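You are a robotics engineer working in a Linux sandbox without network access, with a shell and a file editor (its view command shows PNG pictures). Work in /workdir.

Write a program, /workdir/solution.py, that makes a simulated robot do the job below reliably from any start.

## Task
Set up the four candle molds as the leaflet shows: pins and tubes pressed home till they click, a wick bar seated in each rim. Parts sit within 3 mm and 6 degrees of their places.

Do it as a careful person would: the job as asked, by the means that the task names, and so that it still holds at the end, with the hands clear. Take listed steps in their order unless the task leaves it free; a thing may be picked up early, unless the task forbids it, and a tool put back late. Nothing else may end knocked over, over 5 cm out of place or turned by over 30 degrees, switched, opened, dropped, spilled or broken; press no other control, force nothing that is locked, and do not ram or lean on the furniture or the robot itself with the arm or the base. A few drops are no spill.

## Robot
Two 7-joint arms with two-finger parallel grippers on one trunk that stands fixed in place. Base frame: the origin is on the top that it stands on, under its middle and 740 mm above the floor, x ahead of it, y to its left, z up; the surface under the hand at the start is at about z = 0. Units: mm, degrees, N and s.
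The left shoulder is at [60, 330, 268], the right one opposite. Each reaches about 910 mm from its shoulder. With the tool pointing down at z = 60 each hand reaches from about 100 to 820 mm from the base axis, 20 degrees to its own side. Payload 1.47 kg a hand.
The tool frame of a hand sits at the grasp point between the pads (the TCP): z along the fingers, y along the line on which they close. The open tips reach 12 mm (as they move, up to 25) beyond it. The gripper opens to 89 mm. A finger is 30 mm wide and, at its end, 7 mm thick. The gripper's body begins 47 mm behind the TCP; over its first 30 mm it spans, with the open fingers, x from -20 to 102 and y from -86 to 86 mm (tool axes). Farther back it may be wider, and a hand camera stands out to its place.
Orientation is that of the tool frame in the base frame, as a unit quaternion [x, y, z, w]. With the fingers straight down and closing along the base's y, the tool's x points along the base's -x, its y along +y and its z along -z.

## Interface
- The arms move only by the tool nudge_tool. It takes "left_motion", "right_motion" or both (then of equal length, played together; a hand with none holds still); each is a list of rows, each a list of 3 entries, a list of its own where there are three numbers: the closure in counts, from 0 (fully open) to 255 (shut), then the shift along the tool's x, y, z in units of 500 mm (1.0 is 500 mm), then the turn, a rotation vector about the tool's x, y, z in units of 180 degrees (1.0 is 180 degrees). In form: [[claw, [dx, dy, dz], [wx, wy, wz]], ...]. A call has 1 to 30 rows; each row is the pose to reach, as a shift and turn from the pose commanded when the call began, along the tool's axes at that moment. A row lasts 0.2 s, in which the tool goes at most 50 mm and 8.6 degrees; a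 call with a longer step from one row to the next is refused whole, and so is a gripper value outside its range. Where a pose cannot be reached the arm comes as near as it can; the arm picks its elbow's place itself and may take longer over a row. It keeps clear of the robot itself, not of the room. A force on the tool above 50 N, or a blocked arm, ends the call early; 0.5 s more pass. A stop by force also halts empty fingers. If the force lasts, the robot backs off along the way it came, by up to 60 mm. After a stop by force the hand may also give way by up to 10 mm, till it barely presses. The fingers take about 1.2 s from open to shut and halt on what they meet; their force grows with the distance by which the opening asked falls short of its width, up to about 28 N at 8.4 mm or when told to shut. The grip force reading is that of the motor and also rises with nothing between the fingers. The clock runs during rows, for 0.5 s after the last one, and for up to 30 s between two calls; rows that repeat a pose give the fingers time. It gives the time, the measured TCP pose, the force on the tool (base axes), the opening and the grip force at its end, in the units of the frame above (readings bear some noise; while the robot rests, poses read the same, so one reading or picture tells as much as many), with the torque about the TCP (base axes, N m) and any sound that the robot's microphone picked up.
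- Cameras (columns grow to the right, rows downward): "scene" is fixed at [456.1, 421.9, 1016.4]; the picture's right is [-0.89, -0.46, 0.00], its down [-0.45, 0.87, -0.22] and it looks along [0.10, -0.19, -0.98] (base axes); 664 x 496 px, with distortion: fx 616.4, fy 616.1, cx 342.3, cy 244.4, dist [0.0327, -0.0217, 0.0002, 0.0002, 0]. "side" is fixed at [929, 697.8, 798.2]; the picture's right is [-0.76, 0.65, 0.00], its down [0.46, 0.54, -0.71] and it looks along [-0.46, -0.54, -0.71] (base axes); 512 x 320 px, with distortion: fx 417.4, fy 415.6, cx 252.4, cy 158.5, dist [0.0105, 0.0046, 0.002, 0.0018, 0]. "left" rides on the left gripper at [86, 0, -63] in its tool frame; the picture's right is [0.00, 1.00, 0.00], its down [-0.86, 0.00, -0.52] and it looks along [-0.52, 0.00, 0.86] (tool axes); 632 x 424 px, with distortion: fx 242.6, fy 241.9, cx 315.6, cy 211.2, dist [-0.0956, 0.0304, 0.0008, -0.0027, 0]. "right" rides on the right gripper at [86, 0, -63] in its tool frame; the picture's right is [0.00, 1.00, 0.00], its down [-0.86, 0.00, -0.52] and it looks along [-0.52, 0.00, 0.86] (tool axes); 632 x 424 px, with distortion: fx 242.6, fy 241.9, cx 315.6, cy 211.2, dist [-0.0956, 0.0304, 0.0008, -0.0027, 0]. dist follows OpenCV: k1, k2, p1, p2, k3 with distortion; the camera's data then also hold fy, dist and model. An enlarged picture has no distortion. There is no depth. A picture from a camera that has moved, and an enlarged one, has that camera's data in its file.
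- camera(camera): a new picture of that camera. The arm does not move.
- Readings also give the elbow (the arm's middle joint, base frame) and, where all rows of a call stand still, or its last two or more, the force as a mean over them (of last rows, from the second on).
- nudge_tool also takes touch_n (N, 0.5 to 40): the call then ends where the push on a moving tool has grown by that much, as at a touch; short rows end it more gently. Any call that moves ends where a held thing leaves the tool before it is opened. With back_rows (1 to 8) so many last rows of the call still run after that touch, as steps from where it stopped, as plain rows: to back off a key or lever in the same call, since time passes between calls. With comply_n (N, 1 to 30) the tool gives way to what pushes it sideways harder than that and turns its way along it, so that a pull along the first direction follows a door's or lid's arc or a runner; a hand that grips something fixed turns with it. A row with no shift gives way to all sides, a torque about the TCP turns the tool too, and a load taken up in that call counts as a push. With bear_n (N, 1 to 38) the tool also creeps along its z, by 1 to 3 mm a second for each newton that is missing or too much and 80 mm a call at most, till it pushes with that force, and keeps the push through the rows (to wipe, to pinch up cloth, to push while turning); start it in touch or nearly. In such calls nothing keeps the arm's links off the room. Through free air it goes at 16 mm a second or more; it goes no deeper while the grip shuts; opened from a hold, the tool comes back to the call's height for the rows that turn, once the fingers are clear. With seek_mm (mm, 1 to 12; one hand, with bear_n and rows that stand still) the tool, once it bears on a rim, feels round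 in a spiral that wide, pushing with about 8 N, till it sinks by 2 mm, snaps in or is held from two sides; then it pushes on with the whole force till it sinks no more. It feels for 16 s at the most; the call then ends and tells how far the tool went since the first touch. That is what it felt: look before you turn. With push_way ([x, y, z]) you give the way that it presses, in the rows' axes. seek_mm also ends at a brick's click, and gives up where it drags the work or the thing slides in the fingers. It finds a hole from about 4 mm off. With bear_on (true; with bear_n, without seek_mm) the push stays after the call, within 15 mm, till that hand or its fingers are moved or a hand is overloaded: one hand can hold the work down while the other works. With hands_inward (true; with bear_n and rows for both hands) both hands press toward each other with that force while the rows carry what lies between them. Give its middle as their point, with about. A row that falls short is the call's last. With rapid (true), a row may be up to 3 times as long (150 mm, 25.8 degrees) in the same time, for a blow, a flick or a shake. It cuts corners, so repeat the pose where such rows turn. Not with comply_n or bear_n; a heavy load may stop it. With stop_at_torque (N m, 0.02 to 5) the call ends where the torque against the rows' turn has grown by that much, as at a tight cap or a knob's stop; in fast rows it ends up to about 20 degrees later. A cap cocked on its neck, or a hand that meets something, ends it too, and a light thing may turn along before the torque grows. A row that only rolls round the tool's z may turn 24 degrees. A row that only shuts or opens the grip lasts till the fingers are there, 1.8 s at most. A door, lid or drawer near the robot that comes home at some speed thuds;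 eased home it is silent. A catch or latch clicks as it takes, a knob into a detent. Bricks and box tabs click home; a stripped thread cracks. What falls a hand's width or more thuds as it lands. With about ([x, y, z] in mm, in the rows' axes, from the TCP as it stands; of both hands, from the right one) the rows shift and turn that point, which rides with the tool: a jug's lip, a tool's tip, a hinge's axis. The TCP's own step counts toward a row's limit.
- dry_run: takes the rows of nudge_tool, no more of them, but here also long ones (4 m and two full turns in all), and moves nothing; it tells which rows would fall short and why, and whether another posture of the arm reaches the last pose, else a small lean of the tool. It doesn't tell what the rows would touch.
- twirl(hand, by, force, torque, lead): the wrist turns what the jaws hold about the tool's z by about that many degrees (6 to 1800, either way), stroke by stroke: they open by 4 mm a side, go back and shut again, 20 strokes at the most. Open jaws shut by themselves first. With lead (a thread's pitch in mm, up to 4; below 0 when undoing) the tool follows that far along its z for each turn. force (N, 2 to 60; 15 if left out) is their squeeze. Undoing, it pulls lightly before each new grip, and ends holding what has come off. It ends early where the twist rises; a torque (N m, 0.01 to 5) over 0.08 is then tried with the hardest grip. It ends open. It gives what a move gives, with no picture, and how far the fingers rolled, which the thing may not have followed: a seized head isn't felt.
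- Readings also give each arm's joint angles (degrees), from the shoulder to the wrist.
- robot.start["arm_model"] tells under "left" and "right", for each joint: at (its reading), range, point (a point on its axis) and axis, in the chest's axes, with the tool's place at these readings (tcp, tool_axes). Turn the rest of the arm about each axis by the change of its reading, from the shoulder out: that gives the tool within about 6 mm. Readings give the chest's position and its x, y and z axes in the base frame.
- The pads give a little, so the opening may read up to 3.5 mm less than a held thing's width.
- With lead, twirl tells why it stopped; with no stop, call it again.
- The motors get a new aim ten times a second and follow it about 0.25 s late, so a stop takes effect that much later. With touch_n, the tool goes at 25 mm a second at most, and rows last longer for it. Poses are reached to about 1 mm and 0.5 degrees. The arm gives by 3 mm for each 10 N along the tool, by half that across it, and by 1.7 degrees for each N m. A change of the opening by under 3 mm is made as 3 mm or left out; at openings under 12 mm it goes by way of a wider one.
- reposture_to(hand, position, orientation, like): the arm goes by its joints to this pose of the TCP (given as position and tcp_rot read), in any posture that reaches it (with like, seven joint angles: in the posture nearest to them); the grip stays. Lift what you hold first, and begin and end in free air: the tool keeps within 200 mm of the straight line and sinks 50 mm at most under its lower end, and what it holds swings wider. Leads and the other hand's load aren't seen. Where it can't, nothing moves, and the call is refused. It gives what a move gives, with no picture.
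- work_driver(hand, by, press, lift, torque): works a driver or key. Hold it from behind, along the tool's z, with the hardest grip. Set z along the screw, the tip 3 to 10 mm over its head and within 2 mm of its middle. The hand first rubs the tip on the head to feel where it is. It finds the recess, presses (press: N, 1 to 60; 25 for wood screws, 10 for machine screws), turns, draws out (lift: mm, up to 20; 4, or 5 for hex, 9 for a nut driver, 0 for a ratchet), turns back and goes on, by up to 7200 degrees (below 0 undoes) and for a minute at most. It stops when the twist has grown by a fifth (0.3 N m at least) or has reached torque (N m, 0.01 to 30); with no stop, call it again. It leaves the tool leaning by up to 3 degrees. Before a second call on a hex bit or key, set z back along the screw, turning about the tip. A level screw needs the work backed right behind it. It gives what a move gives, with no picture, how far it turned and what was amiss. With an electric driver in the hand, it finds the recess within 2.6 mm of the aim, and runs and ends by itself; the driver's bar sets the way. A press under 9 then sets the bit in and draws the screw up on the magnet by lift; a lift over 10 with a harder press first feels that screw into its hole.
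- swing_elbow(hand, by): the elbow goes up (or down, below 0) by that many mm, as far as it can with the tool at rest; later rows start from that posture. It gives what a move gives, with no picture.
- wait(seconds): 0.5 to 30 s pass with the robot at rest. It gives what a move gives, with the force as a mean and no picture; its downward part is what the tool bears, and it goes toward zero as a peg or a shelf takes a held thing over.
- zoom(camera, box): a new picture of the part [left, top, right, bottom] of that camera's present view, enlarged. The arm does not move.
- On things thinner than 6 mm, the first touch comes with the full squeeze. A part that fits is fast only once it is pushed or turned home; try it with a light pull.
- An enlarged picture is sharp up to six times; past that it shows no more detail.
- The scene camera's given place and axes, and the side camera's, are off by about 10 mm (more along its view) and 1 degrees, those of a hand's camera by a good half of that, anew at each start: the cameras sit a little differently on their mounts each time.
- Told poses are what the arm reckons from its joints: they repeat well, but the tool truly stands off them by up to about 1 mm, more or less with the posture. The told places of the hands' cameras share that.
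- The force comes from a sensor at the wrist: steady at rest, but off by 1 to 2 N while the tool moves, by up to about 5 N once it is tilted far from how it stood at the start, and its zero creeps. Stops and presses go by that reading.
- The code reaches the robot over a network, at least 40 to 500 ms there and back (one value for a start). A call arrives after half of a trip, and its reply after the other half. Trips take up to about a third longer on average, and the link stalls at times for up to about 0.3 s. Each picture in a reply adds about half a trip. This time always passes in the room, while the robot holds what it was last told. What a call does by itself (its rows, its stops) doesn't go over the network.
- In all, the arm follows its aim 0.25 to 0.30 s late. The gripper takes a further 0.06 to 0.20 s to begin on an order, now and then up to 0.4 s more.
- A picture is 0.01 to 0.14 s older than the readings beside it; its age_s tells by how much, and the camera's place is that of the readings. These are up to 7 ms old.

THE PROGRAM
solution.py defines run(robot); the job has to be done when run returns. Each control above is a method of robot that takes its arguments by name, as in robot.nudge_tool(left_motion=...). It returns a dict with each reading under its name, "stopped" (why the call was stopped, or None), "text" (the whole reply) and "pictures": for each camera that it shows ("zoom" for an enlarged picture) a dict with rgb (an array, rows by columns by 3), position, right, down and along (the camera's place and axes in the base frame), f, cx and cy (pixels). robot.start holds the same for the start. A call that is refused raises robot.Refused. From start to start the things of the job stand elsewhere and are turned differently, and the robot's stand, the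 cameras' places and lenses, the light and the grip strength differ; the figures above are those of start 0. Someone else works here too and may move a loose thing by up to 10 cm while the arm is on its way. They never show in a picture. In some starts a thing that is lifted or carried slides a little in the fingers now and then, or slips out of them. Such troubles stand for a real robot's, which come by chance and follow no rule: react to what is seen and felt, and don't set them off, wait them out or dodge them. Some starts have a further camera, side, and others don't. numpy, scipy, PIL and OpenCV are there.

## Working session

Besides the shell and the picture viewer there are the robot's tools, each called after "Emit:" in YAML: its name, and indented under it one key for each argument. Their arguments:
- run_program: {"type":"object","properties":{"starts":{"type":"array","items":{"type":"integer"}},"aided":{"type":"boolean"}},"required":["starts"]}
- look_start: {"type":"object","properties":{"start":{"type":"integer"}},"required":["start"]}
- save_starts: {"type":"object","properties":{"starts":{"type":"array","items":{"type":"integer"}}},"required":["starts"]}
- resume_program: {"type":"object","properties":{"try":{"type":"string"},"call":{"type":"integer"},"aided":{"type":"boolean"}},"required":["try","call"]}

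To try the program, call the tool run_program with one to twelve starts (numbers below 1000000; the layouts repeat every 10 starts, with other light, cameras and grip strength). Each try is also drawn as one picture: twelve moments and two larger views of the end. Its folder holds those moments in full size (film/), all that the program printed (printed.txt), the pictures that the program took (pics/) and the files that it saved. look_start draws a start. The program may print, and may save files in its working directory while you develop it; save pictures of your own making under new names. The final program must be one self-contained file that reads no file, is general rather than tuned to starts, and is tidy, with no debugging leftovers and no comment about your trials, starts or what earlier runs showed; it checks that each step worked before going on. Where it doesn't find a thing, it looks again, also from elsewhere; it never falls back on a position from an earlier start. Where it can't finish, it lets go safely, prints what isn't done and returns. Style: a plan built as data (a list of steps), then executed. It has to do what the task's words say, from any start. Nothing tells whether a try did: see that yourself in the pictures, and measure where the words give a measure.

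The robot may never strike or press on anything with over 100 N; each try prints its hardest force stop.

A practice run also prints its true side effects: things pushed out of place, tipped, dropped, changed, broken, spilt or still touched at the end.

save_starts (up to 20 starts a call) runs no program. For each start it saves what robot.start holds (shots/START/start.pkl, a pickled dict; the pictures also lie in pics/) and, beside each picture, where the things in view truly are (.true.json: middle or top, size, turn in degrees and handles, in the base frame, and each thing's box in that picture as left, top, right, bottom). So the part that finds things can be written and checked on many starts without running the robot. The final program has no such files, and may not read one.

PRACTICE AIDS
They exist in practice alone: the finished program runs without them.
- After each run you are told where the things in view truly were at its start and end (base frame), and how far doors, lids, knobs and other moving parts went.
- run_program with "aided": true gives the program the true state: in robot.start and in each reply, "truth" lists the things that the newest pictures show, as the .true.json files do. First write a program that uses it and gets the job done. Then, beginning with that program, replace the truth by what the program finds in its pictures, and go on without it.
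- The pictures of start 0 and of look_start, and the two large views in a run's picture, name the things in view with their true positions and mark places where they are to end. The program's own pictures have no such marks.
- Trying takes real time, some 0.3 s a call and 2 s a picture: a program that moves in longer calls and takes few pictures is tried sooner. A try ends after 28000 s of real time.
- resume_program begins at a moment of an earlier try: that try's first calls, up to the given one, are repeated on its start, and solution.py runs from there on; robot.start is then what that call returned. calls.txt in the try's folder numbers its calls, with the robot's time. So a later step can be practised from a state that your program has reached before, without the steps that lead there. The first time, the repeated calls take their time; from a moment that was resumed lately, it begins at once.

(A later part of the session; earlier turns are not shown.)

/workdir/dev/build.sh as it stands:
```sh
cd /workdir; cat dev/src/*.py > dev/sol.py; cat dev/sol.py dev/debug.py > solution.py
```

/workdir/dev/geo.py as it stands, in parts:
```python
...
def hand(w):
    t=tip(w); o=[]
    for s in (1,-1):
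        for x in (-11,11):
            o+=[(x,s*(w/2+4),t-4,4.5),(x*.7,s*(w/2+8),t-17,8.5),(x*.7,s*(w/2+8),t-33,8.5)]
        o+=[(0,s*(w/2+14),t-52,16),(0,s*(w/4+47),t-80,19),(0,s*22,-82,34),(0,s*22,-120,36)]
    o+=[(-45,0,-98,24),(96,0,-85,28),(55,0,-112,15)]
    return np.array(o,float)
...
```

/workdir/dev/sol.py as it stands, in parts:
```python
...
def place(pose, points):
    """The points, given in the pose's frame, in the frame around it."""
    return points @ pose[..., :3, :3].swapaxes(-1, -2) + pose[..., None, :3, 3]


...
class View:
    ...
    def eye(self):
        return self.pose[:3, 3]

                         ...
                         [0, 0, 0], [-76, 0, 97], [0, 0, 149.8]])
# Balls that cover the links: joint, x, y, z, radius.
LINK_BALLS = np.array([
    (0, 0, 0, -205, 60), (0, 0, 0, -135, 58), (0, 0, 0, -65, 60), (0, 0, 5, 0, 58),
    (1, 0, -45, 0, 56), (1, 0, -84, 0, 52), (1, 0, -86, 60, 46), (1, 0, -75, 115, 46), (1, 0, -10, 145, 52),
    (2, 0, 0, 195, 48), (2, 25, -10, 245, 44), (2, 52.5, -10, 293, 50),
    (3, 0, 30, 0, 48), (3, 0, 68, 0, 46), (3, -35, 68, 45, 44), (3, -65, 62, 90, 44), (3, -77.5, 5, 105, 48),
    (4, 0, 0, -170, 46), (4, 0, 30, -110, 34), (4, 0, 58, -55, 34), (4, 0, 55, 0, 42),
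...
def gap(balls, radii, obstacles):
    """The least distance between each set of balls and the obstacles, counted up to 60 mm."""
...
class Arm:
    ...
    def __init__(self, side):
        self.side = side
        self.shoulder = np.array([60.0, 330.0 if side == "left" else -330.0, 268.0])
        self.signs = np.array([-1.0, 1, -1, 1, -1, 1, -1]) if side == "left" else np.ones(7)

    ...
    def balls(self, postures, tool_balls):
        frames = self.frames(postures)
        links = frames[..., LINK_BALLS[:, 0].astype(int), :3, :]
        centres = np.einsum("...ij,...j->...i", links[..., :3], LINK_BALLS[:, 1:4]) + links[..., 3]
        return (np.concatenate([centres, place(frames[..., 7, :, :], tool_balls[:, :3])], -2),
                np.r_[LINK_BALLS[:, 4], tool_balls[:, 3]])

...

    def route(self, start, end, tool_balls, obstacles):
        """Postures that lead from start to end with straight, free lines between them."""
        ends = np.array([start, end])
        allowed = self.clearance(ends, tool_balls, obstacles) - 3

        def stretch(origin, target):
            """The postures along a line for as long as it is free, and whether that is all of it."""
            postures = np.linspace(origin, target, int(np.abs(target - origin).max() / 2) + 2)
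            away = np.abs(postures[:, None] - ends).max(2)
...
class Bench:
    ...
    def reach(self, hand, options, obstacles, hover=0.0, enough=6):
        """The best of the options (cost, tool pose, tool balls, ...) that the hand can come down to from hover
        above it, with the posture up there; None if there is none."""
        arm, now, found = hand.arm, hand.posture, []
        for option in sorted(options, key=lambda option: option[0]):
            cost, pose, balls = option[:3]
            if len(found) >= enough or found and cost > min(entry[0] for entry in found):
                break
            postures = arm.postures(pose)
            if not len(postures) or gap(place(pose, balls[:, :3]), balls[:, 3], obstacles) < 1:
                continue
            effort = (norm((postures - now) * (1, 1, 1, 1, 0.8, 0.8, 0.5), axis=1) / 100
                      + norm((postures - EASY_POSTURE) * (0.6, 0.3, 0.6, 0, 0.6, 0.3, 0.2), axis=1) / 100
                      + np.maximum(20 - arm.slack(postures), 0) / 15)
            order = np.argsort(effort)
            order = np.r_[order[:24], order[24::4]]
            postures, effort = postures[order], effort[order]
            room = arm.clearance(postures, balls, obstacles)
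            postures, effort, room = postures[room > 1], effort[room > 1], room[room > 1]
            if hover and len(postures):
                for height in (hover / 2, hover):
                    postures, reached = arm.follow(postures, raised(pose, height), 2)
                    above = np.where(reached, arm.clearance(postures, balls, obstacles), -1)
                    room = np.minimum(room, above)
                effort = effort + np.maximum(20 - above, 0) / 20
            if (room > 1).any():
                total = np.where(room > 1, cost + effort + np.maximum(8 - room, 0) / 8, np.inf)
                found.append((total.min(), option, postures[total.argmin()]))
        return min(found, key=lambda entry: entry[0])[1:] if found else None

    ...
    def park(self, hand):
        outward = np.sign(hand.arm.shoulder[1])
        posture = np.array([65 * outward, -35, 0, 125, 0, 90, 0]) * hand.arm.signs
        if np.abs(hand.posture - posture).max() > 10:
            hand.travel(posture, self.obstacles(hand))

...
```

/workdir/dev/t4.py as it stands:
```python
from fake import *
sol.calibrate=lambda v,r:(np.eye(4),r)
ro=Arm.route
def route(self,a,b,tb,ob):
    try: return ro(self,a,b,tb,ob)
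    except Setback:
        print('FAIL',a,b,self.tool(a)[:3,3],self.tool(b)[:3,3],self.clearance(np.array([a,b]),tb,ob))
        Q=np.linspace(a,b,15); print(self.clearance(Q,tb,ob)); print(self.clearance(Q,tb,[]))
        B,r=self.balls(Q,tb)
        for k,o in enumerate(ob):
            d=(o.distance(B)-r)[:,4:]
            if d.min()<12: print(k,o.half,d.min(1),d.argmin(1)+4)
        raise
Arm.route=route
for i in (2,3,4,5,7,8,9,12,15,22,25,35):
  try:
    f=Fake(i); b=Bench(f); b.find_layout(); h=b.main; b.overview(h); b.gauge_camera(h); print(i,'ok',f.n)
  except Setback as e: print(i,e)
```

View /workdir/dev/a.png

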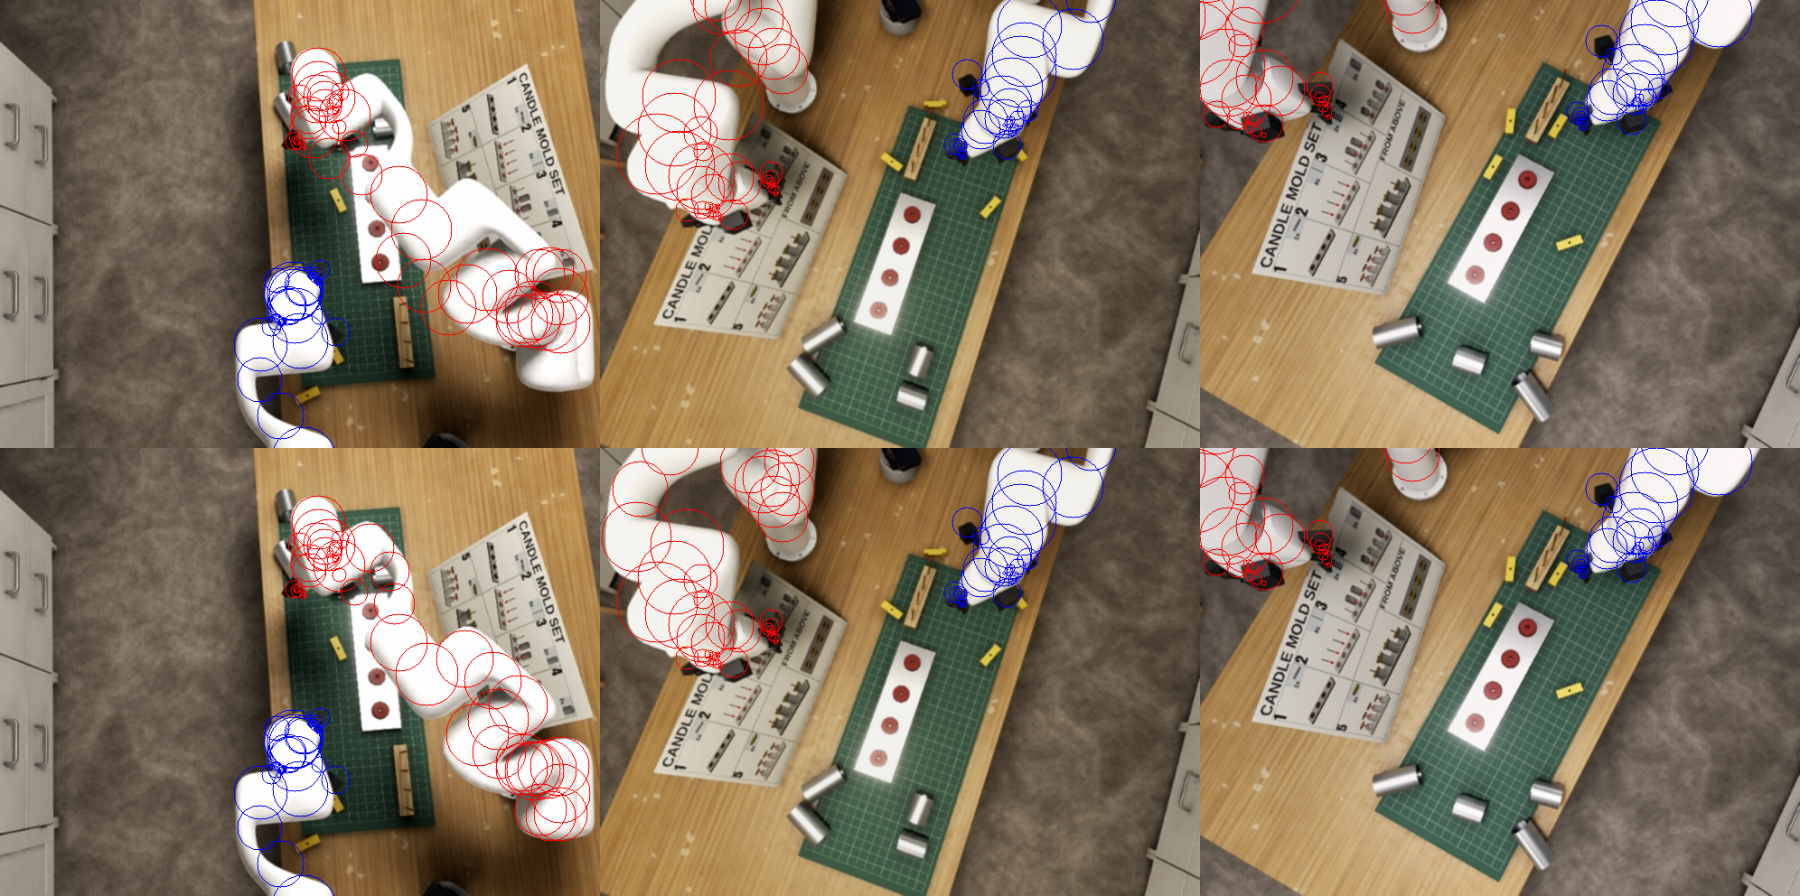

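```bash
cd /workdir; python3 - <<'E'
p='dev/src/30_arm.py'; s=open(p).read()
s=s.replace("# Balls that cover the links: joint, x, y, z, radius.","# Balls that cover the left arm's links: joint, x, y, z, radius. The right arm is its mirror image.")
s=s.replace('''        self.side = side
        self.shoulder = np.array([60.0, 330.0 if side == "left" else -330.0, 268.0])
''','''        self.outward = 1 if side == "left" else -1
        self.shoulder = np.array([60.0, 330.0 * self.outward, 268.0])
''')
s=s.replace('''links[..., :3], LINK_BALLS[:, 1:4]) + links[..., 3]''','''links[..., :3], offsets) + links[..., 3]''')
s=s.replace('''        centres = np.einsum''','''        offsets = LINK_BALLS[:, 1:4] * (1, self.outward, 1)
        centres = np.einsum''')
s=s.replace('''    def route(''','''    def swing(self, posture, obstacles):
        """The range through which the first joint can turn before the shoulder's housing meets something."""
        angles = np.arange(-180.0, 181, 3)
        balls, radii = self.balls(np.outer(np.r_[posture[0], angles], np.eye(7)[0]), np.zeros((0, 4)))
        room = gap(balls[:, 4:6], radii[4:6] + 20, obstacles)
        blocked = angles[room[1:] < min(room[0] - 3, 0)]
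        return blocked[blocked < posture[0]].max(initial=-180), blocked[blocked > posture[0]].min(initial=180)

    def route(''')
open(p,'w').write(s)
p='dev/src/50_bench.py'; s=open(p).read()
s=s.replace('''        for option in sorted(options''','''        low, high = arm.swing(now, obstacles)
        for option in sorted(options''')
s=s.replace('''            postures = arm.postures(pose)
            if not len(postures) or gap(place(pose, balls[:, :3]), balls[:, 3], obstacles) < 1:''','''            postures = arm.postures(pose)
            postures = postures[(low < postures[:, 0]) & (postures[:, 0] < high)]
            if not len(postures) or gap(place(pose, balls[:, :3]), balls[:, 3], obstacles) < 1:''')
s=s.replace('''        outward = np.sign(hand.arm.shoulder[1])
        posture = np.array([65 * outward, -35''','''        posture = np.array([65 * hand.arm.outward, -35''')
open(p,'w').write(s)
E
sh dev/build.sh; time python3 dev/t4.py | cut -c1-200; python3 dev/fake.py | cut -c1-250
```

```text
2 ok 28
3 ok 30
4 ok 26
5 ok 28
7 ok 25
8 ok 27
9 ok 31
12 ok 28
15 ok 27
22 ok 26
25 ok 30
35 ok 30
0 left 34 2.1 [(5, 15, 282), (5, 195, 282), (5, 165, 282), (5, 75, 189), (35, 210, 183), (-25, 285, 157), (20, 135, 166), (-10, 0, 201), (-25, 30, 157)]
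1 right 23 1.4 [(5, 150, 282), (5, 150, 282), (5, 165, 282), (5, 150, 189), (20, 75, 166), (-25, 225, 202), (20, 300, 166), (5, 345, 189), (-25, 270, 157)]
2 right 27 1.3 [(5, 15, 282), (5, 150, 282), (5, 135, 282), (5, 105, 189), (20, 30, 166), (-25, 180, 202), (20, 270, 166), (5, 330, 189), (-25, 225, 157)]
3 right 30 1.5 [(5, 165, 283), (5, 165, 283), (5, 165, 283), (5, 135, 189), (20, 270, 166), (-25, 345, 157), (5, 60, 189), (5, 210, 189), (-25, 240, 157)]
4 right 26 1.2 [(5, 120, 283), (5, 120, 283), (5, 135, 283), (5, 105, 189), (20, 30, 167), (-25, 195, 202), (20, 270, 167), (5, 330, 189), (-25, 150, 157)]
5 right 28 1.6 [(5, 150, 282), (5, 165, 282), (5, 165, 282), (5, 180, 188), (35, 105, 182), (-25, 30, 157), (20, 270, 165), (-10, 330, 201), (-25, 225, 157)]
6 left 32 1.7 [(5, 75, 282), (5, 135, 282), (5, 165, 282), (5, 75, 188), (35, 210, 183), (-25, 285, 157), (20, 135, 165), (-10, 0, 201), (-25, 30, 157)]
7 right 25 1.6 [(5, 195, 282), (5, 180, 282), (5, 165, 282), (5, 150, 188), (20, 75, 165), (-25, 225, 202), (20, 300, 165), (5, 345, 188), (-25, 270, 157)]
8 right 27 1.6 [(5, 255, 282), (5, 210, 282), (5, 180, 282), (5, 195, 188), (20, 270, 165), (-25, 345, 157), (35, 120, 182), (5, 60, 188), (-25, 90, 157)]
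9 right 33 1.9 [(5, 240, 282), (5, 210, 282), (5, 180, 282), (5, 165, 188), (20, 90, 165), (-25, 240, 157), (20, 315, 165), (5, 30, 188), (-25, 135, 157)]
12 right 27 1.4 [(5, 0, 281), (5, 150, 281), (5, 165, 281), (5, 120, 188), (20, 45, 164), (-25, 195, 202), (20, 270, 164), (5, 330, 188), (-25, 300, 157)]
15 right 27 1.6 [(5, 150, 281), (5, 165, 281), (5, 165, 281), (5, 180, 188), (35, 105, 182), (-25, 30, 157), (20, 270, 165), (-10, 330, 201), (-25, 225, 157)]
22 right 23 1.4 [(5, 120, 281), (5, 120, 281), (5, 135, 281), (5, 120, 188), (20, 45, 165), (-25, 195, 157), (20, 270, 165), (5, 330, 188), (-25, 300, 157)]
25 right 30 2.1 [(5, 195, 283), (5, 180, 283), (5, 165, 283), (5, 180, 189), (20, 105, 166), (-25, 30, 157), (20, 270, 166), (-10, 330, 201), (-25, 225, 202)]
35 right 30 1.7 [(5, 195, 281), (5, 180, 281), (5, 165, 281), (5, 180, 188), (35, 105, 182), (-25, 30, 156), (20, 270, 165), (-10, 330, 200), (-25, 225, 202)]
[[  0.4   0.9  -0.  184. ]
 [  0.9  -0.4  -0.  596. ]
 [ -0.   -0.   -1.  368.8]] [-65. -35.  -0. 125.  -0.  90.  -0.]
real	0m19.009s
user	0m18.872s
sys	0m0.315s
```

Emit:
run_program:
  starts: [20,21,22,23,24,25,26,27,28,29]
  aided: true

```text
start 20: the program ran to its end; ended at 65 s after 50 calls; force stops 0; side effects: none; picture: runs/017_start20/film.png
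truly, at the start (base frame, mm): wick bar middle [351.0, 257.0, 15.0], turned 41.0 degrees; wick bar middle [247.0, 325.0, 15.0], turned 56.0 degrees; wick bar middle [410.0, 373.0, 9.0], turned -16.0 degrees; wick bar middle [283.0, 155.0, 15.0], turned -154.0 degrees; wick pin middle [335.0, 118.0, 66.0], turned -180.0 degrees; short mold tube middle [487.0, 287.0, 31.0], turned 107.0 degrees; wick pin middle [295.0, 118.0, 66.0], turned -180.0 degrees; tall mold tube middle [833.0, 58.0, 31.0], turned -90.0 degrees; wick pin middle [255.0, 118.0, 66.0], turned -180.0 degrees; tall mold tube middle [825.0, 187.0, 31.0], turned 20.0 degrees; wick pin middle [215.0, 118.0, 66.0], turned -180.0 degrees; short mold tube middle [708.0, 258.0, 31.0], turned -167.0 degrees; candle mold leaflet middle [544.0, -103.0, 133.0], turned -174.0 degrees; mold rack middle [550.0, 152.0, 22.0], turned -180.0 degrees; work board middle [550.0, 202.0, 17.0], turned -180.0 degrees
truly, at the end (base frame, mm): wick bar middle [351.0, 257.0, 15.0], turned 41.0 degrees; wick bar middle [247.0, 325.0, 15.0], turned 56.0 degrees; wick bar middle [410.0, 373.0, 9.0], turned -16.0 degrees; wick bar middle [283.0, 155.0, 15.0], turned -154.0 degrees; wick pin middle [335.0, 118.0, 66.0], turned -180.0 degrees; short mold tube middle [487.0, 287.0, 31.0], turned 107.0 degrees; wick pin middle [295.0, 118.0, 66.0], turned -180.0 degrees; tall mold tube middle [833.0, 58.0, 31.0], turned -90.0 degrees; wick pin middle [255.0, 118.0, 66.0], turned -180.0 degrees; tall mold tube middle [825.0, 187.0, 31.0], turned 20.0 degrees; wick pin middle [215.0, 118.0, 66.0], turned -180.0 degrees; short mold tube middle [708.0, 258.0, 31.0], turned -167.0 degrees; mold rack middle [550.0, 152.0, 22.0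], turned -180.0 degrees; work board middle [550.0, 202.0, 17.0], turned -180.0 degrees; candle mold leaflet middle [544.0, -103.0, 133.0], turned -174.0 degrees

start 21: the program ran to its end; ended at 76 s after 49 calls; force stops 0; side effects: none; picture: runs/017_start21/film.png
truly, at the start (base frame, mm): wick bar middle [344.0, -186.0, 15.0], turned -153.0 degrees; wick bar middle [453.0, 100.0, 15.0], turned 9.0 degrees; wick bar middle [547.0, -23.0, 15.0], turned 112.0 degrees; wick bar middle [257.0, -26.0, 9.0], turned -114.0 degrees; wick pin middle [391.0, -153.0, 66.0], turned 135.0 degrees; short mold tube middle [789.0, -328.0, 31.0], turned 42.0 degrees; wick pin middle [363.0, -125.0, 66.0], turned 135.0 degrees; tall mold tube middle [711.0, -565.0, 31.0], turned -70.0 degrees; wick pin middle [335.0, -97.0, 66.0], turned 135.0 degrees; tall mold tube middle [646.0, -498.0, 31.0], turned 6.0 degrees; wick pin middle [306.0, -68.0, 66.0], turned 135.0 degrees; short mold tube middle [851.0, -378.0, 31.0], turned 135.0 degrees; candle mold leaflet middle [395.0, -515.0, 133.0], turned 133.0 degrees; work board middle [602.0, -246.0, 17.0], turned 135.0 degrees; mold rack middle [567.0, -282.0, 22.0], turned 135.0 degrees
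truly, at the end (base frame, mm): wick bar middle [344.0, -186.0, 15.0], turned -153.0 degrees; wick bar middle [453.0, 100.0, 15.0], turned 9.0 degrees; wick bar middle [547.0, -23.0, 15.0], turned 112.0 degrees; wick bar middle [257.0, -26.0, 9.0], turned -114.0 degrees; wick pin middle [391.0, -153.0, 66.0], turned 135.0 degrees; short mold tube middle [789.0, -328.0, 31.0], turned 42.0 degrees; wick pin middle [363.0, -125.0, 66.0], turned 135.0 degrees; tall mold tube middle [711.0, -565.0, 31.0], turned -70.0 degrees; wick pin middle [335.0, -97.0, 66.0], turned 135.0 degrees; tall mold tube middle [646.0, -498.0, 31.0], turned 6.0 degrees; wick pin middle [306.0, -68.0, 66.0], turned 135.0 degrees; short mold tube middle [851.0, -378.0, 31.0], turned 135.0 degrees; mold rack middle [567.0, -282.0, 22.0], turned 135.0 degrees; work board middle [602.0, -246.0, 17.0], turned 135.0 degrees; candle mold leaflet middle [395.0, -515.0, 133.0], turned 133.0 degrees

start 22: the program ran to its end; ended at 78 s after 44 calls; force stops 0; side effects: none; picture: runs/017_start22/film.png
truly, at the start (base frame, mm): wick bar middle [520.0, -88.0, 14.0], turned -122.0 degrees; wick bar middle [315.0, 96.0, 9.0], turned 66.0 degrees; wick bar middle [544.0, -284.0, 15.0], turned 155.0 degrees; wick bar middle [330.0, -15.0, 15.0], turned -20.0 degrees; short mold tube middle [573.0, -495.0, 31.0], turned -42.0 degrees; tall mold tube middle [648.0, -419.0, 31.0], turned 35.0 degrees; tall mold tube middle [766.0, -371.0, 31.0], turned -110.0 degrees; short mold tube middle [864.0, -472.0, 28.0], turned -127.0 degrees; mold rack middle [461.0, -317.0, 22.0], turned 135.0 degrees; work board middle [496.0, -281.0, 17.0], turned 135.0 degrees; candle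 mold leaflet middle [277.0, -524.0, 133.0], turned 144.0 degrees
truly, at the end (base frame, mm): wick bar middle [520.0, -88.0, 14.0], turned -122.0 degrees; wick bar middle [315.0, 96.0, 9.0], turned 66.0 degrees; wick bar middle [544.0, -284.0, 15.0], turned 155.0 degrees; wick bar middle [330.0, -15.0, 15.0], turned -20.0 degrees; wick pin middle [285.0, -188.0, 66.0], turned 135.0 degrees; short mold tube middle [573.0, -495.0, 31.0], turned -42.0 degrees; wick pin middle [257.0, -160.0, 66.0], turned 135.0 degrees; tall mold tube middle [648.0, -419.0, 31.0], turned 35.0 degrees; wick pin middle [229.0, -132.0, 66.0], turned 135.0 degrees; tall mold tube middle [766.0, -371.0, 31.0], turned -110.0 degrees; short mold tube middle [864.0, -472.0, 28.0], turned -127.0 degrees; mold rack middle [461.0, -317.0, 22.0], turned 135.0 degrees; work board middle [496.0, -281.0, 17.0], turned 135.0 degrees; candle mold leaflet middle [277.0, -524.0, 133.0], turned 144.0 degrees

start 23: the program ran to its end; ended at 56 s after 43 calls; force stops 0; side effects: none; picture: runs/017_start23/film.png
truly, at the start (base frame, mm): wick bar middle [433.0, -262.0, 15.0], turned 133.0 degrees; wick bar middle [385.0, -98.0, 15.0], turned 132.0 degrees; wick bar middle [344.0, -196.0, 15.0], turned 157.0 degrees; wick bar middle [641.0, -151.0, 15.0], turned -88.0 degrees; wick pin middle [391.0, -153.0, 66.0], turned 135.0 degrees; short mold tube middle [816.0, -424.0, 31.0], turned -35.0 degrees; wick pin middle [363.0, -125.0, 66.0], turned 135.0 degrees; tall mold tube middle [919.0, -318.0, 28.0], turned -70.0 degrees; wick pin middle [335.0, -97.0, 66.0], turned 135.0 degrees; tall mold tube middle [718.0, -551.0, 31.0], turned 178.0 degrees; wick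 pin middle [306.0, -68.0, 66.0], turned 135.0 degrees; short mold tube middle [832.0, -265.0, 31.0], turned 149.0 degrees; candle mold leaflet middle [408.0, -528.0, 133.0], turned 146.0 degrees; work board middle [602.0, -246.0, 17.0], turned 135.0 degrees; mold rack middle [567.0, -282.0, 22.0], turned 135.0 degrees
truly, at the end (base frame, mm): wick bar middle [433.0, -262.0, 15.0], turned 133.0 degrees; wick bar middle [385.0, -98.0, 15.0], turned 132.0 degrees; wick bar middle [344.0, -196.0, 15.0], turned 157.0 degrees; wick bar middle [641.0, -151.0, 15.0], turned -88.0 degrees; wick pin middle [391.0, -153.0, 66.0], turned 135.0 degrees; short mold tube middle [816.0, -424.0, 31.0], turned -35.0 degrees; wick pin middle [363.0, -125.0, 66.0], turned 135.0 degrees; tall mold tube middle [919.0, -318.0, 28.0], turned -70.0 degrees; wick pin middle [335.0, -97.0, 66.0], turned 135.0 degrees; tall mold tube middle [718.0, -551.0, 31.0], turned 178.0 degrees; wick pin middle [306.0, -68.0, 66.0], turned 135.0 degrees; short mold tube middle [832.0, -265.0, 31.0], turned 149.0 degrees; mold rack middle [567.0, -282.0, 22.0], turned 135.0 degrees; work board middle [602.0, -246.0, 17.0], turned 135.0 degrees; candle mold leaflet middle [408.0, -528.0, 133.0], turned 146.0 degrees

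start 24: the program ran to its end; ended at 73 s after 46 calls; force stops 0; side effects: none; picture: runs/017_start24/film.png
truly, at the start (base frame, mm): wick bar middle [538.0, -93.0, 12.0], turned 23.0 degrees; wick bar middle [325.0, -112.0, 15.0], turned 60.0 degrees; wick bar middle [578.0, -200.0, 15.0], turned 170.0 degrees; wick bar middle [180.0, -159.0, 15.0], turned -161.0 degrees; wick pin middle [320.0, -224.0, 66.0], turned 135.0 degrees; short mold tube middle [702.0, -414.0, 31.0], turned 50.0 degrees; wick pin middle [292.0, -196.0, 66.0], turned 135.0 degrees; tall mold tube middle [654.0, -306.0, 31.0], turned -158.0 degrees; wick pin middle [264.0, -167.0, 66.0], turned 135.0 degrees; tall mold tube middle [791.0, -337.0, 28.0], turned 144.0 degrees; wick pin middle [236.0, -139.0, 66.0], turned 135.0 degrees; short mold tube middle [727.0, -622.0, 31.0], turned 113.0 degrees; candle mold leaflet middle [294.0, -555.0, 133.0], turned 122.0 degrees; mold rack middle [496.0, -352.0, 22.0], turned 135.0 degrees; work board middle [532.0, -317.0, 17.0], turned 135.0 degrees
truly, at the end (base frame, mm): wick bar middle [538.0, -93.0, 12.0], turned 23.0 degrees; wick bar middle [325.0, -112.0, 15.0], turned 60.0 degrees; wick bar middle [578.0, -200.0, 15.0], turned 170.0 degrees; wick bar middle [180.0, -159.0, 15.0], turned -161.0 degrees; wick pin middle [320.0, -224.0, 66.0], turned 135.0 degrees; short mold tube middle [702.0, -414.0, 31.0], turned 50.0 degrees; wick pin middle [292.0, -196.0, 66.0], turned 135.0 degrees; tall mold tube middle [654.0, -306.0, 31.0], turned -158.0 degrees; wick pin middle [264.0, -167.0, 66.0], turned 135.0 degrees; tall mold tube middle [791.0, -337.0, 28.0], turned 144.0 degrees; wick pin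 middle [236.0, -139.0, 66.0], turned 135.0 degrees; short mold tube middle [727.0, -622.0, 31.0], turned 113.0 degrees; mold rack middle [496.0, -352.0, 22.0], turned 135.0 degrees; work board middle [532.0, -317.0, 17.0], turned 135.0 degrees; candle mold leaflet middle [294.0, -555.0, 133.0], turned 122.0 degrees

start 25: the program ran to its end; ended at 64 s after 49 calls; force stops 0; side effects: none; picture: runs/017_start25/film.png
truly, at the start (base frame, mm): wick bar middle [605.0, -55.0, 15.0], turned -80.0 degrees; wick bar middle [283.0, -112.0, 15.0], turned -113.0 degrees; wick bar middle [591.0, -184.0, 15.0], turned 94.0 degrees; wick bar middle [451.0, 98.0, 9.0], turned 120.0 degrees; wick pin middle [427.0, -189.0, 66.0], turned 135.0 degrees; short mold tube middle [857.0, -451.0, 31.0], turned 155.0 degrees; wick pin middle [398.0, -160.0, 66.0], turned 135.0 degrees; tall mold tube middle [736.0, -551.0, 31.0], turned 179.0 degrees; wick pin middle [370.0, -132.0, 66.0], turned 135.0 degrees; tall mold tube middle [733.0, -229.0, 31.0], turned 78.0 degrees; wick pin middle [342.0, -104.0, 66.0], turned 135.0 degrees; short mold tube middle [915.0, -365.0, 31.0], turned -169.0 degrees; candle mold leaflet middle [377.0, -446.0, 133.0], turned 132.0 degrees; mold rack middle [602.0, -317.0, 22.0], turned 135.0 degrees; work board middle [638.0, -282.0, 17.0], turned 135.0 degrees
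truly, at the end (base frame, mm): wick bar middle [605.0, -55.0, 15.0], turned -80.0 degrees; wick bar middle [283.0, -112.0, 15.0], turned -113.0 degrees; wick bar middle [591.0, -184.0, 15.0], turned 94.0 degrees; wick bar middle [451.0, 98.0, 9.0], turned 120.0 degrees; wick pin middle [427.0, -189.0, 66.0], turned 135.0 degrees; short mold tube middle [857.0, -451.0, 31.0], turned 155.0 degrees; wick pin middle [398.0, -160.0, 66.0], turned 135.0 degrees; tall mold tube middle [736.0, -551.0, 31.0], turned 179.0 degrees; wick pin middle [370.0, -132.0, 66.0], turned 135.0 degrees; tall mold tube middle [733.0, -229.0, 31.0], turned 78.0 degrees; wick pin middle [342.0, -104.0, 66.0], turned 135.0 degrees; short mold tube middle [915.0, -365.0, 31.0], turned -169.0 degrees; mold rack middle [602.0, -317.0, 22.0], turned 135.0 degrees; work board middle [638.0, -282.0, 17.0], turned 135.0 degrees; candle mold leaflet middle [377.0, -446.0, 133.0], turned 132.0 degrees

start 26: the program ran to its end; ended at 88 s after 57 calls; force stops 0; side effects: none; picture: runs/017_start26/film.png
truly, at the start (base frame, mm): wick bar middle [249.0, 144.0, 15.0], turned 179.0 degrees; wick bar middle [152.0, 246.0, 9.0], turned 54.0 degrees; wick bar middle [572.0, 254.0, 15.0], turned -31.0 degrees; wick bar middle [500.0, 78.0, 15.0], turned 163.0 degrees; wick pin middle [335.0, 118.0, 66.0], turned -180.0 degrees; short mold tube middle [902.0, 149.0, 31.0], turned -145.0 degrees; wick pin middle [295.0, 118.0, 66.0], turned -180.0 degrees; tall mold tube middle [652.0, 308.0, 31.0], turned -136.0 degrees; wick pin middle [255.0, 118.0, 66.0], turned -180.0 degrees; tall mold tube middle [759.0, 334.0, 31.0], turned 153.0 degrees; wick pin middle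 [215.0, 118.0, 66.0], turned -180.0 degrees; short mold tube middle [798.0, 76.0, 31.0], turned -152.0 degrees; candle mold leaflet middle [493.0, -131.0, 133.0], turned 176.0 degrees; mold rack middle [550.0, 152.0, 22.0], turned -180.0 degrees; work board middle [550.0, 202.0, 17.0], turned -180.0 degrees
truly, at the end (base frame, mm): wick bar middle [249.0, 144.0, 15.0], turned 179.0 degrees; wick bar middle [152.0, 246.0, 9.0], turned 54.0 degrees; wick bar middle [572.0, 254.0, 15.0], turned -31.0 degrees; wick bar middle [500.0, 78.0, 15.0], turned 163.0 degrees; wick pin middle [335.0, 118.0, 66.0], turned -180.0 degrees; short mold tube middle [902.0, 149.0, 31.0], turned -145.0 degrees; wick pin middle [295.0, 118.0, 66.0], turned -180.0 degrees; tall mold tube middle [652.0, 308.0, 31.0], turned -136.0 degrees; wick pin middle [255.0, 118.0, 66.0], turned -180.0 degrees; tall mold tube middle [759.0, 334.0, 31.0], turned 153.0 degrees; wick pin middle [215.0, 118.0, 66.0], turned -180.0 degrees; short mold tube middle [798.0, 76.0, 31.0], turned -152.0 degrees; mold rack middle [550.0, 152.0, 22.0], turned -180.0 degrees; work board middle [550.0, 202.0, 17.0], turned -180.0 degrees; candle mold leaflet middle [493.0, -131.0, 133.0], turned 176.0 degrees

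start 27: the program ran to its end; ended at 62 s after 45 calls; force stops 0; side effects: none; picture: runs/017_start27/film.png
truly, at the start (base frame, mm): wick bar middle [418.0, -26.0, 15.0], turned -65.0 degrees; wick bar middle [423.0, -110.0, 15.0], turned -110.0 degrees; wick bar middle [346.0, -197.0, 15.0], turned 177.0 degrees; wick bar middle [639.0, -56.0, 12.0], turned 83.0 degrees; wick pin middle [391.0, -153.0, 66.0], turned 135.0 degrees; short mold tube middle [930.0, -372.0, 31.0], turned -38.0 degrees; wick pin middle [363.0, -125.0, 66.0], turned 135.0 degrees; tall mold tube middle [761.0, -575.0, 31.0], turned 112.0 degrees; wick pin middle [335.0, -97.0, 66.0], turned 135.0 degrees; tall mold tube middle [648.0, -232.0, 31.0], turned 13.0 degrees; wick pin middle [306.0, -68.0, 66.0], turned 135.0 degrees; short mold tube middle [836.0, -451.0, 31.0], turned -158.0 degrees; candle mold leaflet middle [455.0, -492.0, 133.0], turned 133.0 degrees; mold rack middle [567.0, -282.0, 22.0], turned 135.0 degrees; work board middle [602.0, -246.0, 17.0], turned 135.0 degrees
truly, at the end (base frame, mm): wick bar middle [418.0, -26.0, 15.0], turned -65.0 degrees; wick bar middle [423.0, -110.0, 15.0], turned -110.0 degrees; wick bar middle [346.0, -197.0, 15.0], turned 177.0 degrees; wick bar middle [639.0, -56.0, 12.0], turned 83.0 degrees; wick pin middle [391.0, -153.0, 66.0], turned 135.0 degrees; short mold tube middle [930.0, -372.0, 31.0], turned -38.0 degrees; wick pin middle [363.0, -125.0, 66.0], turned 135.0 degrees; tall mold tube middle [761.0, -575.0, 31.0], turned 112.0 degrees; wick pin middle [335.0, -97.0, 66.0], turned 135.0 degrees; tall mold tube middle [648.0, -232.0, 31.0], turned 13.0 degrees; wick pin middle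 [306.0, -68.0, 66.0], turned 135.0 degrees; short mold tube middle [836.0, -451.0, 31.0], turned -158.0 degrees; mold rack middle [567.0, -282.0, 22.0], turned 135.0 degrees; work board middle [602.0, -246.0, 17.0], turned 135.0 degrees; candle mold leaflet middle [455.0, -492.0, 133.0], turned 133.0 degrees

start 28: the program ran to its end; ended at 73 s after 45 calls; force stops 0; side effects: none; picture: runs/017_start28/film.png
truly, at the start (base frame, mm): wick bar middle [639.0, -110.0, 15.0], turned 139.0 degrees; wick bar middle [414.0, -214.0, 12.0], turned 41.0 degrees; wick bar middle [692.0, -60.0, 15.0], turned 174.0 degrees; wick bar middle [509.0, 120.0, 15.0], turned -11.0 degrees; wick pin middle [427.0, -118.0, 66.0], turned 135.0 degrees; short mold tube middle [733.0, -506.0, 31.0], turned 156.0 degrees; wick pin middle [398.0, -90.0, 66.0], turned 135.0 degrees; tall mold tube middle [851.0, -427.0, 31.0], turned -167.0 degrees; wick pin middle [370.0, -61.0, 66.0], turned 135.0 degrees; tall mold tube middle [938.0, -335.0, 31.0], turned -129.0 degrees; wick pin middle [342.0, -33.0, 66.0], turned 135.0 degrees; short mold tube middle [742.0, -231.0, 31.0], turned 96.0 degrees; candle mold leaflet middle [419.0, -472.0, 133.0], turned 140.0 degrees; mold rack middle [602.0, -246.0, 22.0], turned 135.0 degrees; work board middle [638.0, -211.0, 17.0], turned 135.0 degrees
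truly, at the end (base frame, mm): wick bar middle [639.0, -110.0, 15.0], turned 139.0 degrees; wick bar middle [414.0, -214.0, 12.0], turned 41.0 degrees; wick bar middle [692.0, -60.0, 15.0], turned 174.0 degrees; wick bar middle [509.0, 120.0, 15.0], turned -11.0 degrees; wick pin middle [427.0, -118.0, 66.0], turned 135.0 degrees; short mold tube middle [733.0, -506.0, 31.0], turned 156.0 degrees; wick pin middle [398.0, -90.0, 66.0], turned 135.0 degrees; tall mold tube middle [851.0, -427.0, 31.0], turned -167.0 degrees; wick pin middle [370.0, -61.0, 66.0], turned 135.0 degrees; tall mold tube middle [938.0, -335.0, 31.0], turned -129.0 degrees; wick pin middle [342.0, -33.0, 66.0], turned 135.0 degrees; short mold tube middle [742.0, -231.0, 31.0], turned 96.0 degrees; mold rack middle [602.0, -246.0, 22.0], turned 135.0 degrees; work board middle [638.0, -211.0, 17.0], turned 135.0 degrees; candle mold leaflet middle [419.0, -472.0, 133.0], turned 140.0 degrees

start 29: the program ran to its end; ended at 61 s after 49 calls; force stops 0; side effects: none; picture: runs/017_start29/film.png
truly, at the start (base frame, mm): wick bar middle [570.0, 94.0, 7.0], turned -37.0 degrees; wick bar middle [346.0, -1.0, 15.0], turned -42.0 degrees; wick bar middle [517.0, -322.0, 11.0], turned 105.0 degrees; wick bar middle [585.0, -16.0, 15.0], turned -68.0 degrees; wick pin middle [391.0, -82.0, 66.0], turned 135.0 degrees; short mold tube middle [722.0, -190.0, 31.0], turned 24.0 degrees; wick pin middle [363.0, -54.0, 66.0], turned 135.0 degrees; tall mold tube middle [604.0, -399.0, 30.0], turned -41.0 degrees; wick pin middle [334.0, -26.0, 66.0], turned 135.0 degrees; tall mold tube middle [837.0, -229.0, 31.0], turned 77.0 degrees; wick pin middle [306.0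, 2.0, 66.0], turned 135.0 degrees; short mold tube middle [931.0, -398.0, 29.0], turned 61.0 degrees; candle mold leaflet middle [453.0, -483.0, 133.0], turned 133.0 degrees; mold rack middle [567.0, -211.0, 22.0], turned 135.0 degrees; work board middle [602.0, -175.0, 17.0], turned 135.0 degrees
truly, at the end (base frame, mm): wick bar middle [570.0, 94.0, 7.0], turned -37.0 degrees; wick bar middle [346.0, -1.0, 15.0], turned -42.0 degrees; wick bar middle [517.0, -322.0, 11.0], turned 105.0 degrees; wick bar middle [585.0, -16.0, 15.0], turned -68.0 degrees; wick pin middle [391.0, -82.0, 66.0], turned 135.0 degrees; short mold tube middle [722.0, -190.0, 31.0], turned 24.0 degrees; wick pin middle [363.0, -54.0, 66.0], turned 135.0 degrees; tall mold tube middle [604.0, -399.0, 30.0], turned -41.0 degrees; wick pin middle [334.0, -26.0, 66.0], turned 135.0 degrees; tall mold tube middle [837.0, -229.0, 31.0], turned 77.0 degrees; wick pin middle [306.0, 2.0, 66.0], turned 135.0 degrees; short mold tube middle [931.0, -398.0, 29.0], turned 61.0 degrees; mold rack middle [567.0, -211.0, 22.0], turned 135.0 degrees; work board middle [602.0, -175.0, 17.0], turned 135.0 degrees; candle mold leaflet middle [453.0, -483.0, 133.0], turned 133.0 degrees
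```

```bash
cd /workdir; for i in 20 21 22 23 24 25 26 27 28 29; do grep -v '^  \.' runs/017_start$i/log.txt | tail -2 | cut -c1-170; done; grep -h REFUSED runs/017*/log.txt | cut -c1-220 | head; grep -ho 'dq [0-9]*' runs/017*/log.txt | sort | uniq -c; sed -n 1,12p runs/017_start26/log.txt | cut -c1-170
```

```text
fix [-1.59, -0.4, -6.7, 0.0, 0.27, 0.14] rack [550.2 151.9  -0.8] y0.0 t0.1 T[550.0, 152.0, 22.0] y-180.0 t0
real 64 cpu 3 calls 50 shots 10
fix [-2.12, 1.07, -8.02, 0.36, 0.17, -0.27] rack [ 568.  -281.4   -0.3] y-45.0 t0.0 T[567.0, -282.0, 22.0] y135.0 t0
real 72 cpu 4 calls 49 shots 10
fix [6.31, 8.18, -9.21, 0.44, -0.55, 0.13] rack [ 459.6 -316.5   -1.1] y-45.0 t0.1 T[461.0, -317.0, 22.0] y135.0 t0
real 74 cpu 3 calls 44 shots 10
fix [-2.33, -1.08, 6.81, -0.08, -0.2, -0.35] rack [ 566.5 -282.1   -0.5] y-45.0 t0.0 T[567.0, -282.0, 22.0] y135.0 t0
real 56 cpu 3 calls 43 shots 10
fix [-4.19, 0.05, 6.08, -0.5, 0.44, 0.06] rack [ 497.5 -351.4   -1. ] y-45.0 t0.1 T[496.0, -352.0, 22.0] y135.0 t0
real 61 cpu 3 calls 46 shots 10
fix [4.2, 2.07, 7.64, 0.31, 0.08, -0.02] rack [ 603.3 -317.6   -0.3] y-45.0 t0.0 T[602.0, -317.0, 22.0] y135.0 t0
real 63 cpu 4 calls 49 shots 10
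fix [-5.74, -2.05, -1.56, 0.26, -0.22, 0.16] rack [550.4 151.9  -0.2] y-0.1 t0.0 T[550.0, 152.0, 22.0] y-180.0 t0
real 75 cpu 4 calls 57 shots 10
fix [0.34, 4.41, -3.84, -0.14, -0.34, -0.04] rack [ 566.  -281.7   -0.7] y-44.9 t0.0 T[567.0, -282.0, 22.0] y135.0 t0
real 64 cpu 4 calls 45 shots 10
fix [-4.12, -0.79, -7.84, 0.05, -0.18, -0.48] rack [ 600.9 -247.7   -0.2] y-45.1 t0.0 T[602.0, -246.0, 22.0] y135.0 t0
real 69 cpu 4 calls 45 shots 10
fix [-3.25, -0.05, 3.99, -0.11, 0.24, 0.29] rack [ 568.6 -212.3   -0.7] y-45.1 t0.2 T[567.0, -211.0, 22.0] y135.0 t0
real 62 cpu 3 calls 49 shots 10
     90 dq 0
    101 dq 1
      4 dq 10
      3 dq 11
      1 dq 13
     53 dq 2
     11 dq 3
      8 dq 4
      5 dq 5
      2 dq 6
      6 dq 7
      1 dq 8
      2 dq 9
board [569.3 214.3   0. ] y-0.3 t0.0  rack [562.7 161.7   0. ] y-0.8 t0.0  leaflet [ 502.2 -130.1    0. ] y-6.0 t0.0  left
  . 1 repos r  [562.8, -252.1, 329.0] F [-0.2, 0.1, -0.4] w 88.7 dq 7 [  -8    7   21   92   -8   83 -106]
  . 2 repos r  [481.0, -448.8, 357.0] F [-0.2, 0.6, -0.4] w 88.7 dq 2 [-27  -7  14 103  -5  85 -71]
  . 3 repos r  [337.5, -565.8, 371.7] F [-0.4, -0.2, -0.4] w 88.7 dq 0 [-46 -21   7 114  -2  88 -35]
  . 4 repos r  [183.9, -595.4, 368.6] F [-0.5, 0.2, -0.4] w 88.7 dq 0 [-65 -35   0 125   0  90   0]
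  . 5 repos l  [349.3, 304.4, 282.3] F [-0.1, 0.4, 0.0] w 88.7 dq 0 [  31  -30  -36  132    8   87 -120]
  . 7 camera {'camera': 'left'} shot 0
  . 8 repos l  [529.9, 302.7, 282.2] F [-0.5, 0.0, -0.4] w 88.7 dq 0 [ 19 -11 -25 125  25  56 -78]
  . 10 camera {'camera': 'left'} shot 1
  . 11 repos l  [645.7, 292.5, 293.5] F [-0.3, 0.0, -0.3] w 88.7 dq 7 [ 14   6 -14 106  17  49 -46]
  . 12 repos l  [752.8, 254.0, 282.1] F [-0.3, -0.2, -0.4] w 88.7 dq 0 [  8  24  -4  87   9  42 -15]
  . 14 camera {'camera': 'left'} shot 2
```

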